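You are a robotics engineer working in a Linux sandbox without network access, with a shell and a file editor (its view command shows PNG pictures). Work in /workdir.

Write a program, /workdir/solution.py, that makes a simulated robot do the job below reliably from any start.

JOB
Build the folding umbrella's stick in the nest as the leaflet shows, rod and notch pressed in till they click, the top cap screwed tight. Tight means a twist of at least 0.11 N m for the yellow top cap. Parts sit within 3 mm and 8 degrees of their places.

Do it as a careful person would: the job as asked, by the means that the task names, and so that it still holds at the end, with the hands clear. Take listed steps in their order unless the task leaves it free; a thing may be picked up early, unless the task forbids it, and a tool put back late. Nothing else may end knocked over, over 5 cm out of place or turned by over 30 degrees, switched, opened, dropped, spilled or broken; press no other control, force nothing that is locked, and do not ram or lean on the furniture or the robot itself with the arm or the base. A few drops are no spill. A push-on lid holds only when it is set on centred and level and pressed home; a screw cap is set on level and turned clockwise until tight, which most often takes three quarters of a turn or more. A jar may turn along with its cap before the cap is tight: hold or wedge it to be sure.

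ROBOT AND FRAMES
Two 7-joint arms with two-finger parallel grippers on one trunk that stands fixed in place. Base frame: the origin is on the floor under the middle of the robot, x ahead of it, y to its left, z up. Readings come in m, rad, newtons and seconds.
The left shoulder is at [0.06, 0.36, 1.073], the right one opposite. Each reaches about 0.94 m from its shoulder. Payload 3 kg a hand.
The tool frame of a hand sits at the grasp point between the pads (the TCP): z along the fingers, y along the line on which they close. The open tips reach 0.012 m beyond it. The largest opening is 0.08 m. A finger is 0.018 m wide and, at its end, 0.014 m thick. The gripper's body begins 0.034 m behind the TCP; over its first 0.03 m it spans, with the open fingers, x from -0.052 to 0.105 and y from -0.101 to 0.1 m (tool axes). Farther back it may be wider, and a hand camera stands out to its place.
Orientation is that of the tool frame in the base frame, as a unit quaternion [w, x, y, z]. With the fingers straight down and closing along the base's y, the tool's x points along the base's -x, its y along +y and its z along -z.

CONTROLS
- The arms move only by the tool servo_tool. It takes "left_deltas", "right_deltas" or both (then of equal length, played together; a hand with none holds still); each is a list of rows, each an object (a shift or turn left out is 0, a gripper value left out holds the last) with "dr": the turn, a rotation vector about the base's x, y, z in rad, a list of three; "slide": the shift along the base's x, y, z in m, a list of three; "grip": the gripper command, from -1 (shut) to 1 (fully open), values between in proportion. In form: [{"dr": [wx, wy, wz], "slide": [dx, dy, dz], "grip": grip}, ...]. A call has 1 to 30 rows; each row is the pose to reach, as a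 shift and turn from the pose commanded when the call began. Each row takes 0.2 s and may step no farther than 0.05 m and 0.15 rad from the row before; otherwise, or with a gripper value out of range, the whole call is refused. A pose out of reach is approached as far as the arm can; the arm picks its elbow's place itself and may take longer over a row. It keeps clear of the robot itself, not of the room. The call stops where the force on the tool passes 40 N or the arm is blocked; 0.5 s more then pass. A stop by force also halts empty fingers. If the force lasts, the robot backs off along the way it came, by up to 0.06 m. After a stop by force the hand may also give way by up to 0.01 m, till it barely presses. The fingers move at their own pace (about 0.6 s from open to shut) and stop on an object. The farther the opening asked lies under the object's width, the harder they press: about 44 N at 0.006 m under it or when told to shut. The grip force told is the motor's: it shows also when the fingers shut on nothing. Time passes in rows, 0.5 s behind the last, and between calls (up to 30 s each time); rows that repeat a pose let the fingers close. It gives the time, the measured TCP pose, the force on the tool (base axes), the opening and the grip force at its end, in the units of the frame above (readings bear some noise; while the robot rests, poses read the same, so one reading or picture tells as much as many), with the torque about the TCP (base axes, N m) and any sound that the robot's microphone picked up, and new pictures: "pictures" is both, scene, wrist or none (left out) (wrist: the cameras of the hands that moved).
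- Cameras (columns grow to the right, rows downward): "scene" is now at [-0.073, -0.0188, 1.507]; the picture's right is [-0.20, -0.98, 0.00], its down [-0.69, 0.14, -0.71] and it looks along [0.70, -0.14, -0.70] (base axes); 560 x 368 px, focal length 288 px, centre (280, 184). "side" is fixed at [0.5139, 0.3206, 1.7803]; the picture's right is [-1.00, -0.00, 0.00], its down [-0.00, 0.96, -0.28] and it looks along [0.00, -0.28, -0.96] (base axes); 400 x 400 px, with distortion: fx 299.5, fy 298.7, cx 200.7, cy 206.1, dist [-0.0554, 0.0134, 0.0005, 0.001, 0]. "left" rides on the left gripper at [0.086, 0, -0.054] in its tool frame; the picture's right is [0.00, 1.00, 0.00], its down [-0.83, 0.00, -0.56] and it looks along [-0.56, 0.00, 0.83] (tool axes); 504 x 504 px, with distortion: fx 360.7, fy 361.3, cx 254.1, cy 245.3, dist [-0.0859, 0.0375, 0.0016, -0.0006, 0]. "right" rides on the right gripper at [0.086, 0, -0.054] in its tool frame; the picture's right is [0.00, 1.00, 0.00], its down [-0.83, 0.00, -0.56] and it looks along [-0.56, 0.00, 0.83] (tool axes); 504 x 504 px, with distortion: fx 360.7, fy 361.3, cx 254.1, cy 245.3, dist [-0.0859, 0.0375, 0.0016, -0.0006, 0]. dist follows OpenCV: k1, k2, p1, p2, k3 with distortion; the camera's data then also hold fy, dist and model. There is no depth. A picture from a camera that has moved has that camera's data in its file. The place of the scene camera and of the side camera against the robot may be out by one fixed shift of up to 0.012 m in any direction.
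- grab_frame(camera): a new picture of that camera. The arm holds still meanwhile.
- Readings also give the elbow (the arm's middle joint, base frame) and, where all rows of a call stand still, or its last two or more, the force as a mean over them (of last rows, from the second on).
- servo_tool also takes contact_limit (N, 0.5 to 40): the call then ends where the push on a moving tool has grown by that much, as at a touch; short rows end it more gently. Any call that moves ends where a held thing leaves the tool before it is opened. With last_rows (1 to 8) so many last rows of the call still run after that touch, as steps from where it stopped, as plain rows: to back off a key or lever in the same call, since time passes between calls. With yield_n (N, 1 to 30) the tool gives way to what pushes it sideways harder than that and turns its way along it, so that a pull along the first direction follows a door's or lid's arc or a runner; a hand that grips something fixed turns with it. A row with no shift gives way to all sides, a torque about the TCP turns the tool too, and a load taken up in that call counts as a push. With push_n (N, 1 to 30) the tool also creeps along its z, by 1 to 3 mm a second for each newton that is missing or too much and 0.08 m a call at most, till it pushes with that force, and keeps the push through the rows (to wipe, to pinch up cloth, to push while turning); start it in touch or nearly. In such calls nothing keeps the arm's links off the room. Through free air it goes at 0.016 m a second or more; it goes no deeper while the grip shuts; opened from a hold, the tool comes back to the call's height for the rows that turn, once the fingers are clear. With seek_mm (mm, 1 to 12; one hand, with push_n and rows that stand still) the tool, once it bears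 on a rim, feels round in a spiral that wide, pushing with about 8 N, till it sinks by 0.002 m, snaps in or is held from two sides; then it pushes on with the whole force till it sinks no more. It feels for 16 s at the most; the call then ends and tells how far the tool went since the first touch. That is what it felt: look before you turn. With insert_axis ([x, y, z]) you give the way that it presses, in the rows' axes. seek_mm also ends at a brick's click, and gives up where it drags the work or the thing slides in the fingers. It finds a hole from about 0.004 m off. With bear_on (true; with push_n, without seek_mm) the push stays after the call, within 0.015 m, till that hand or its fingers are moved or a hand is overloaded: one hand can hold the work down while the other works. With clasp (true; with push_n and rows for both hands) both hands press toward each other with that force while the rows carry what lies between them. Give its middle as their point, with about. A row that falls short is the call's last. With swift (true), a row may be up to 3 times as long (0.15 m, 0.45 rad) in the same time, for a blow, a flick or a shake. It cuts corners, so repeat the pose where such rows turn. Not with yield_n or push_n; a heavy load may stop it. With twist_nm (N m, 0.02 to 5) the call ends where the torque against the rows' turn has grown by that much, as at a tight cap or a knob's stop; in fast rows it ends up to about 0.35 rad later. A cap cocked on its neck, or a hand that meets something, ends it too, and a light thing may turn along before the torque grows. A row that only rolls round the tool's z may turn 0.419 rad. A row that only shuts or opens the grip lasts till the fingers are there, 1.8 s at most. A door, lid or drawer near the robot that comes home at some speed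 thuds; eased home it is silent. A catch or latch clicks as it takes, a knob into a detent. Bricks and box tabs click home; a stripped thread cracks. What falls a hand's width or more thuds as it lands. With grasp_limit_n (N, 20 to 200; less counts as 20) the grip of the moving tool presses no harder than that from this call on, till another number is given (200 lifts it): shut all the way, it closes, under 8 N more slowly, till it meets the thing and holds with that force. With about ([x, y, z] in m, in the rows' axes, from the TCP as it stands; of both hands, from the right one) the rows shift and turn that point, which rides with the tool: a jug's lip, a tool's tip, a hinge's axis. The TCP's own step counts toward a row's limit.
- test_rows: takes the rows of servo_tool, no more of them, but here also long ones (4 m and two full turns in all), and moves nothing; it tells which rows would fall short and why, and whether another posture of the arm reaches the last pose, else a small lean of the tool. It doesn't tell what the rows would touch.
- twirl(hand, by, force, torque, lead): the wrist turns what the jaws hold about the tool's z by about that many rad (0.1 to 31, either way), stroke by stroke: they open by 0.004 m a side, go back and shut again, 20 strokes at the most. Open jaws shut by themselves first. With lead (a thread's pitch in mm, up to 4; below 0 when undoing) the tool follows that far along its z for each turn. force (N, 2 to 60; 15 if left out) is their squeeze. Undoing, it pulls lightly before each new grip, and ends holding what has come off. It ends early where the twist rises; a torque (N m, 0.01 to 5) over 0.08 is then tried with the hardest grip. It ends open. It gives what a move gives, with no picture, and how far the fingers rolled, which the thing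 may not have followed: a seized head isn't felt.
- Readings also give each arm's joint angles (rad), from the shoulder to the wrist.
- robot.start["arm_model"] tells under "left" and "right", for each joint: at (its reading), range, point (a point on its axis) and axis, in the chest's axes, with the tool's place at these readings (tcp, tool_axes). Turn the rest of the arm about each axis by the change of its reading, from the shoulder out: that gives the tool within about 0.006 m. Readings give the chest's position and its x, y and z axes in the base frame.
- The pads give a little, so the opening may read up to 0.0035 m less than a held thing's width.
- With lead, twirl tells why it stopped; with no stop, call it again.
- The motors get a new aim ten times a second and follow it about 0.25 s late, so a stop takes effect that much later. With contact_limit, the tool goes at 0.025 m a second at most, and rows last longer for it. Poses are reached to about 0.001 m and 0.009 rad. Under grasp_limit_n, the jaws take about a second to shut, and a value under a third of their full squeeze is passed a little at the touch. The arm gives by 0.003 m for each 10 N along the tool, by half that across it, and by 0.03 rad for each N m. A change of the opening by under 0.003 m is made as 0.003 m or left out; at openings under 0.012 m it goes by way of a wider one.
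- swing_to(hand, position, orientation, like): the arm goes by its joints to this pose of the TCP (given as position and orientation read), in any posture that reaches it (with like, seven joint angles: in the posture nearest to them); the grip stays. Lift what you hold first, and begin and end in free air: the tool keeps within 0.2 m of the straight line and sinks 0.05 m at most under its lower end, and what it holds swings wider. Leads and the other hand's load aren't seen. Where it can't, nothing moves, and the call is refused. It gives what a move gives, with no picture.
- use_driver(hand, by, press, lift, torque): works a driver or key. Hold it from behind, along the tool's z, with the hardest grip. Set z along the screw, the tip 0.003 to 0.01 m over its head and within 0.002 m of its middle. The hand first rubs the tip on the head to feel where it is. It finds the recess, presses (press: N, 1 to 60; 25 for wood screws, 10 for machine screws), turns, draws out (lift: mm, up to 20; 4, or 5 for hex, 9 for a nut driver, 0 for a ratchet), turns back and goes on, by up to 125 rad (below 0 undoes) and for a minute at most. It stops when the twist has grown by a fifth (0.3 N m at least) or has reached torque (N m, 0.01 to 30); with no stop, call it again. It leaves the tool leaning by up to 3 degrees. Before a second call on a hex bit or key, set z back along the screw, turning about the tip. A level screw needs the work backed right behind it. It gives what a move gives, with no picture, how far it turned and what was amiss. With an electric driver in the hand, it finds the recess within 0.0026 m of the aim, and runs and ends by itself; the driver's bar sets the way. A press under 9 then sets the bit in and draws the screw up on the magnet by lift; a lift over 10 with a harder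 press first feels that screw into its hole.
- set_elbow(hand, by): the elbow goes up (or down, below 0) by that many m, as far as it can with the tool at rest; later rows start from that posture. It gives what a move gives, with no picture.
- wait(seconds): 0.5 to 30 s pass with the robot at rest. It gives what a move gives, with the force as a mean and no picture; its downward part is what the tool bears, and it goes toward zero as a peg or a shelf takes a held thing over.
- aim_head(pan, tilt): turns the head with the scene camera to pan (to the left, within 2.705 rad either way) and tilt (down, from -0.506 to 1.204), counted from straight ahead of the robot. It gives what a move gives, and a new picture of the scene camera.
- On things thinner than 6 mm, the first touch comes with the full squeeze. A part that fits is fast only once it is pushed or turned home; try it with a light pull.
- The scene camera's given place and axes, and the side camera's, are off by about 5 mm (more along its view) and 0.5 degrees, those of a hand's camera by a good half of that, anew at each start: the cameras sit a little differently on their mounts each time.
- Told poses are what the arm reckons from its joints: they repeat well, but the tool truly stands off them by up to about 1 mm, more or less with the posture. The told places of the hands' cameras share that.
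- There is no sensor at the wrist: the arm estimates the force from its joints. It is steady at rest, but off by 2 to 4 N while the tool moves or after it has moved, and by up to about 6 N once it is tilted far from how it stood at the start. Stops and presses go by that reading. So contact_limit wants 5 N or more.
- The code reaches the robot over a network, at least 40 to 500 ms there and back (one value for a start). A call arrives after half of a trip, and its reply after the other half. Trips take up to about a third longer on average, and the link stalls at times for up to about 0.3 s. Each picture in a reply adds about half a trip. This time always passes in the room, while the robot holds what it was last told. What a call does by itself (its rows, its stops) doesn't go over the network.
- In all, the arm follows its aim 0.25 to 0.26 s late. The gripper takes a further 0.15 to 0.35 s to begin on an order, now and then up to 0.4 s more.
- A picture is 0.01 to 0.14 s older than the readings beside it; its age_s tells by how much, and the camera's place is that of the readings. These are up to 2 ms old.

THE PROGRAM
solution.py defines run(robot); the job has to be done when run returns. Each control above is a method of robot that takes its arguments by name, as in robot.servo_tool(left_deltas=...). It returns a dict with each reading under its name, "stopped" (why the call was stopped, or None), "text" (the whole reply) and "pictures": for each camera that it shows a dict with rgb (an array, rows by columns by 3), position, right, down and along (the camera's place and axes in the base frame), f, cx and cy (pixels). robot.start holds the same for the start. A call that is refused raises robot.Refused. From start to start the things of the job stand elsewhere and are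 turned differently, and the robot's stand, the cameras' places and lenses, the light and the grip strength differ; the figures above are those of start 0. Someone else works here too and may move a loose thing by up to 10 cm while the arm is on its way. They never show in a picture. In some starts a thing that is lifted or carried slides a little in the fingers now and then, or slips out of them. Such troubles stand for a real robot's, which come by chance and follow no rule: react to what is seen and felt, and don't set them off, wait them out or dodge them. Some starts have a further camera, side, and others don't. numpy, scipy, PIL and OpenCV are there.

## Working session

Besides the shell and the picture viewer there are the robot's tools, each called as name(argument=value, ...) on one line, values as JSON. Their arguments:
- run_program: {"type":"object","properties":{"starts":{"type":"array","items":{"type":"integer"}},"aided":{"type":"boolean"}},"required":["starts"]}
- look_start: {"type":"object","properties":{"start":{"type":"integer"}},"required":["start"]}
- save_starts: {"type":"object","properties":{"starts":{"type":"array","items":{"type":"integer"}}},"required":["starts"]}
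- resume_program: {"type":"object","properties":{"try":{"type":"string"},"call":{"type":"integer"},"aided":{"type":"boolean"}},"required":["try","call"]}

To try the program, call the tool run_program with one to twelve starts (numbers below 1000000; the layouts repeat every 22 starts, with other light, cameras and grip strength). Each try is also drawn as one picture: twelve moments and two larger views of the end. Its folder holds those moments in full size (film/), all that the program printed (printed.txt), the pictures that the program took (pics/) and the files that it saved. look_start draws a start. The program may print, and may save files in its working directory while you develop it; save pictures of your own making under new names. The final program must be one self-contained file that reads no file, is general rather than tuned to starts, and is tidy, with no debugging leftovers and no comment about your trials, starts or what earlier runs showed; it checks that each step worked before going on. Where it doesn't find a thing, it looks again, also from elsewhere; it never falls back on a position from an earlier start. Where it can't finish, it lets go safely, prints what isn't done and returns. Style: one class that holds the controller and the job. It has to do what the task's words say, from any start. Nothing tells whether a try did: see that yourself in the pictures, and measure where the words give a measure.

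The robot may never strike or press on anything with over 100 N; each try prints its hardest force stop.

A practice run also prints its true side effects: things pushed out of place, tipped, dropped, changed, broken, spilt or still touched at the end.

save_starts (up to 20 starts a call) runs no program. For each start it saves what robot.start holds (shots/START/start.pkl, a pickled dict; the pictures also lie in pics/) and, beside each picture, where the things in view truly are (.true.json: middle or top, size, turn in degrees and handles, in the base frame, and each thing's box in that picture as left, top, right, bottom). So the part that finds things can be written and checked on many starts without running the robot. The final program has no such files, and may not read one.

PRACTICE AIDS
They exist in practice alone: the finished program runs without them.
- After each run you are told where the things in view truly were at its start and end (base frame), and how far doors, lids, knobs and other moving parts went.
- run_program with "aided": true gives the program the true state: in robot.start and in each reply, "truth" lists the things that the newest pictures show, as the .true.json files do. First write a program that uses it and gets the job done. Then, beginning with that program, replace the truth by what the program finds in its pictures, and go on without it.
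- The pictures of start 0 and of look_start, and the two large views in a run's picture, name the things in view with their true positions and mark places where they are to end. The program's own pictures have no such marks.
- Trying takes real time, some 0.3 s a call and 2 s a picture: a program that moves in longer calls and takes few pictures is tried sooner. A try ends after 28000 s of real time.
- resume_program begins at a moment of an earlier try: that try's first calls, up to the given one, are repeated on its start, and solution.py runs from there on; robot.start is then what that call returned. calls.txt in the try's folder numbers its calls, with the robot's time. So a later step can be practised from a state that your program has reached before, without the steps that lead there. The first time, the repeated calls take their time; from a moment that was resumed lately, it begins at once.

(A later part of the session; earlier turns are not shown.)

View /workdir/runs/064_start103/film.png

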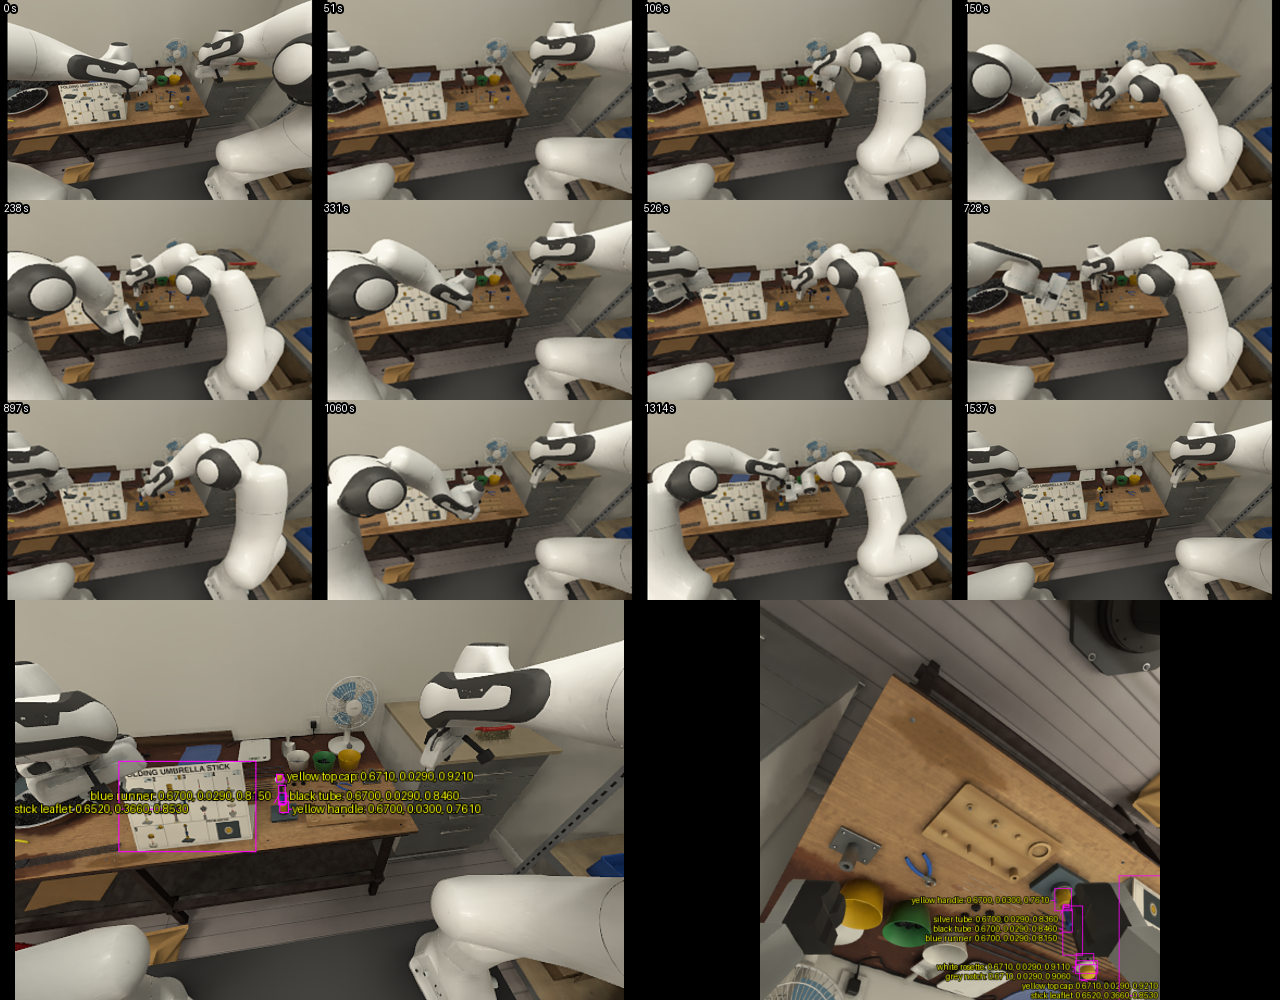

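View /workdir/runs/065_start114/film.png

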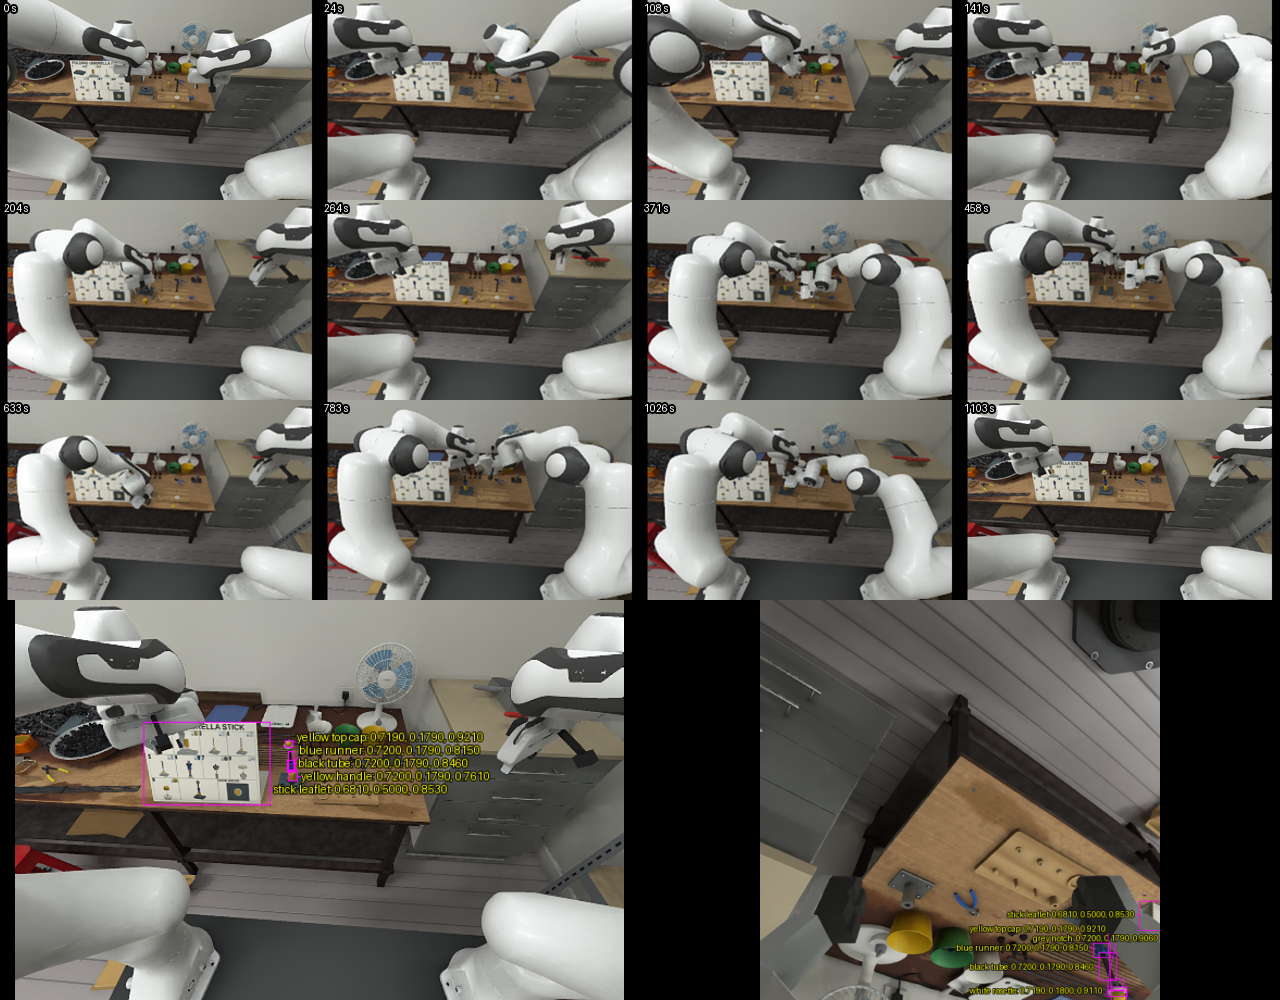

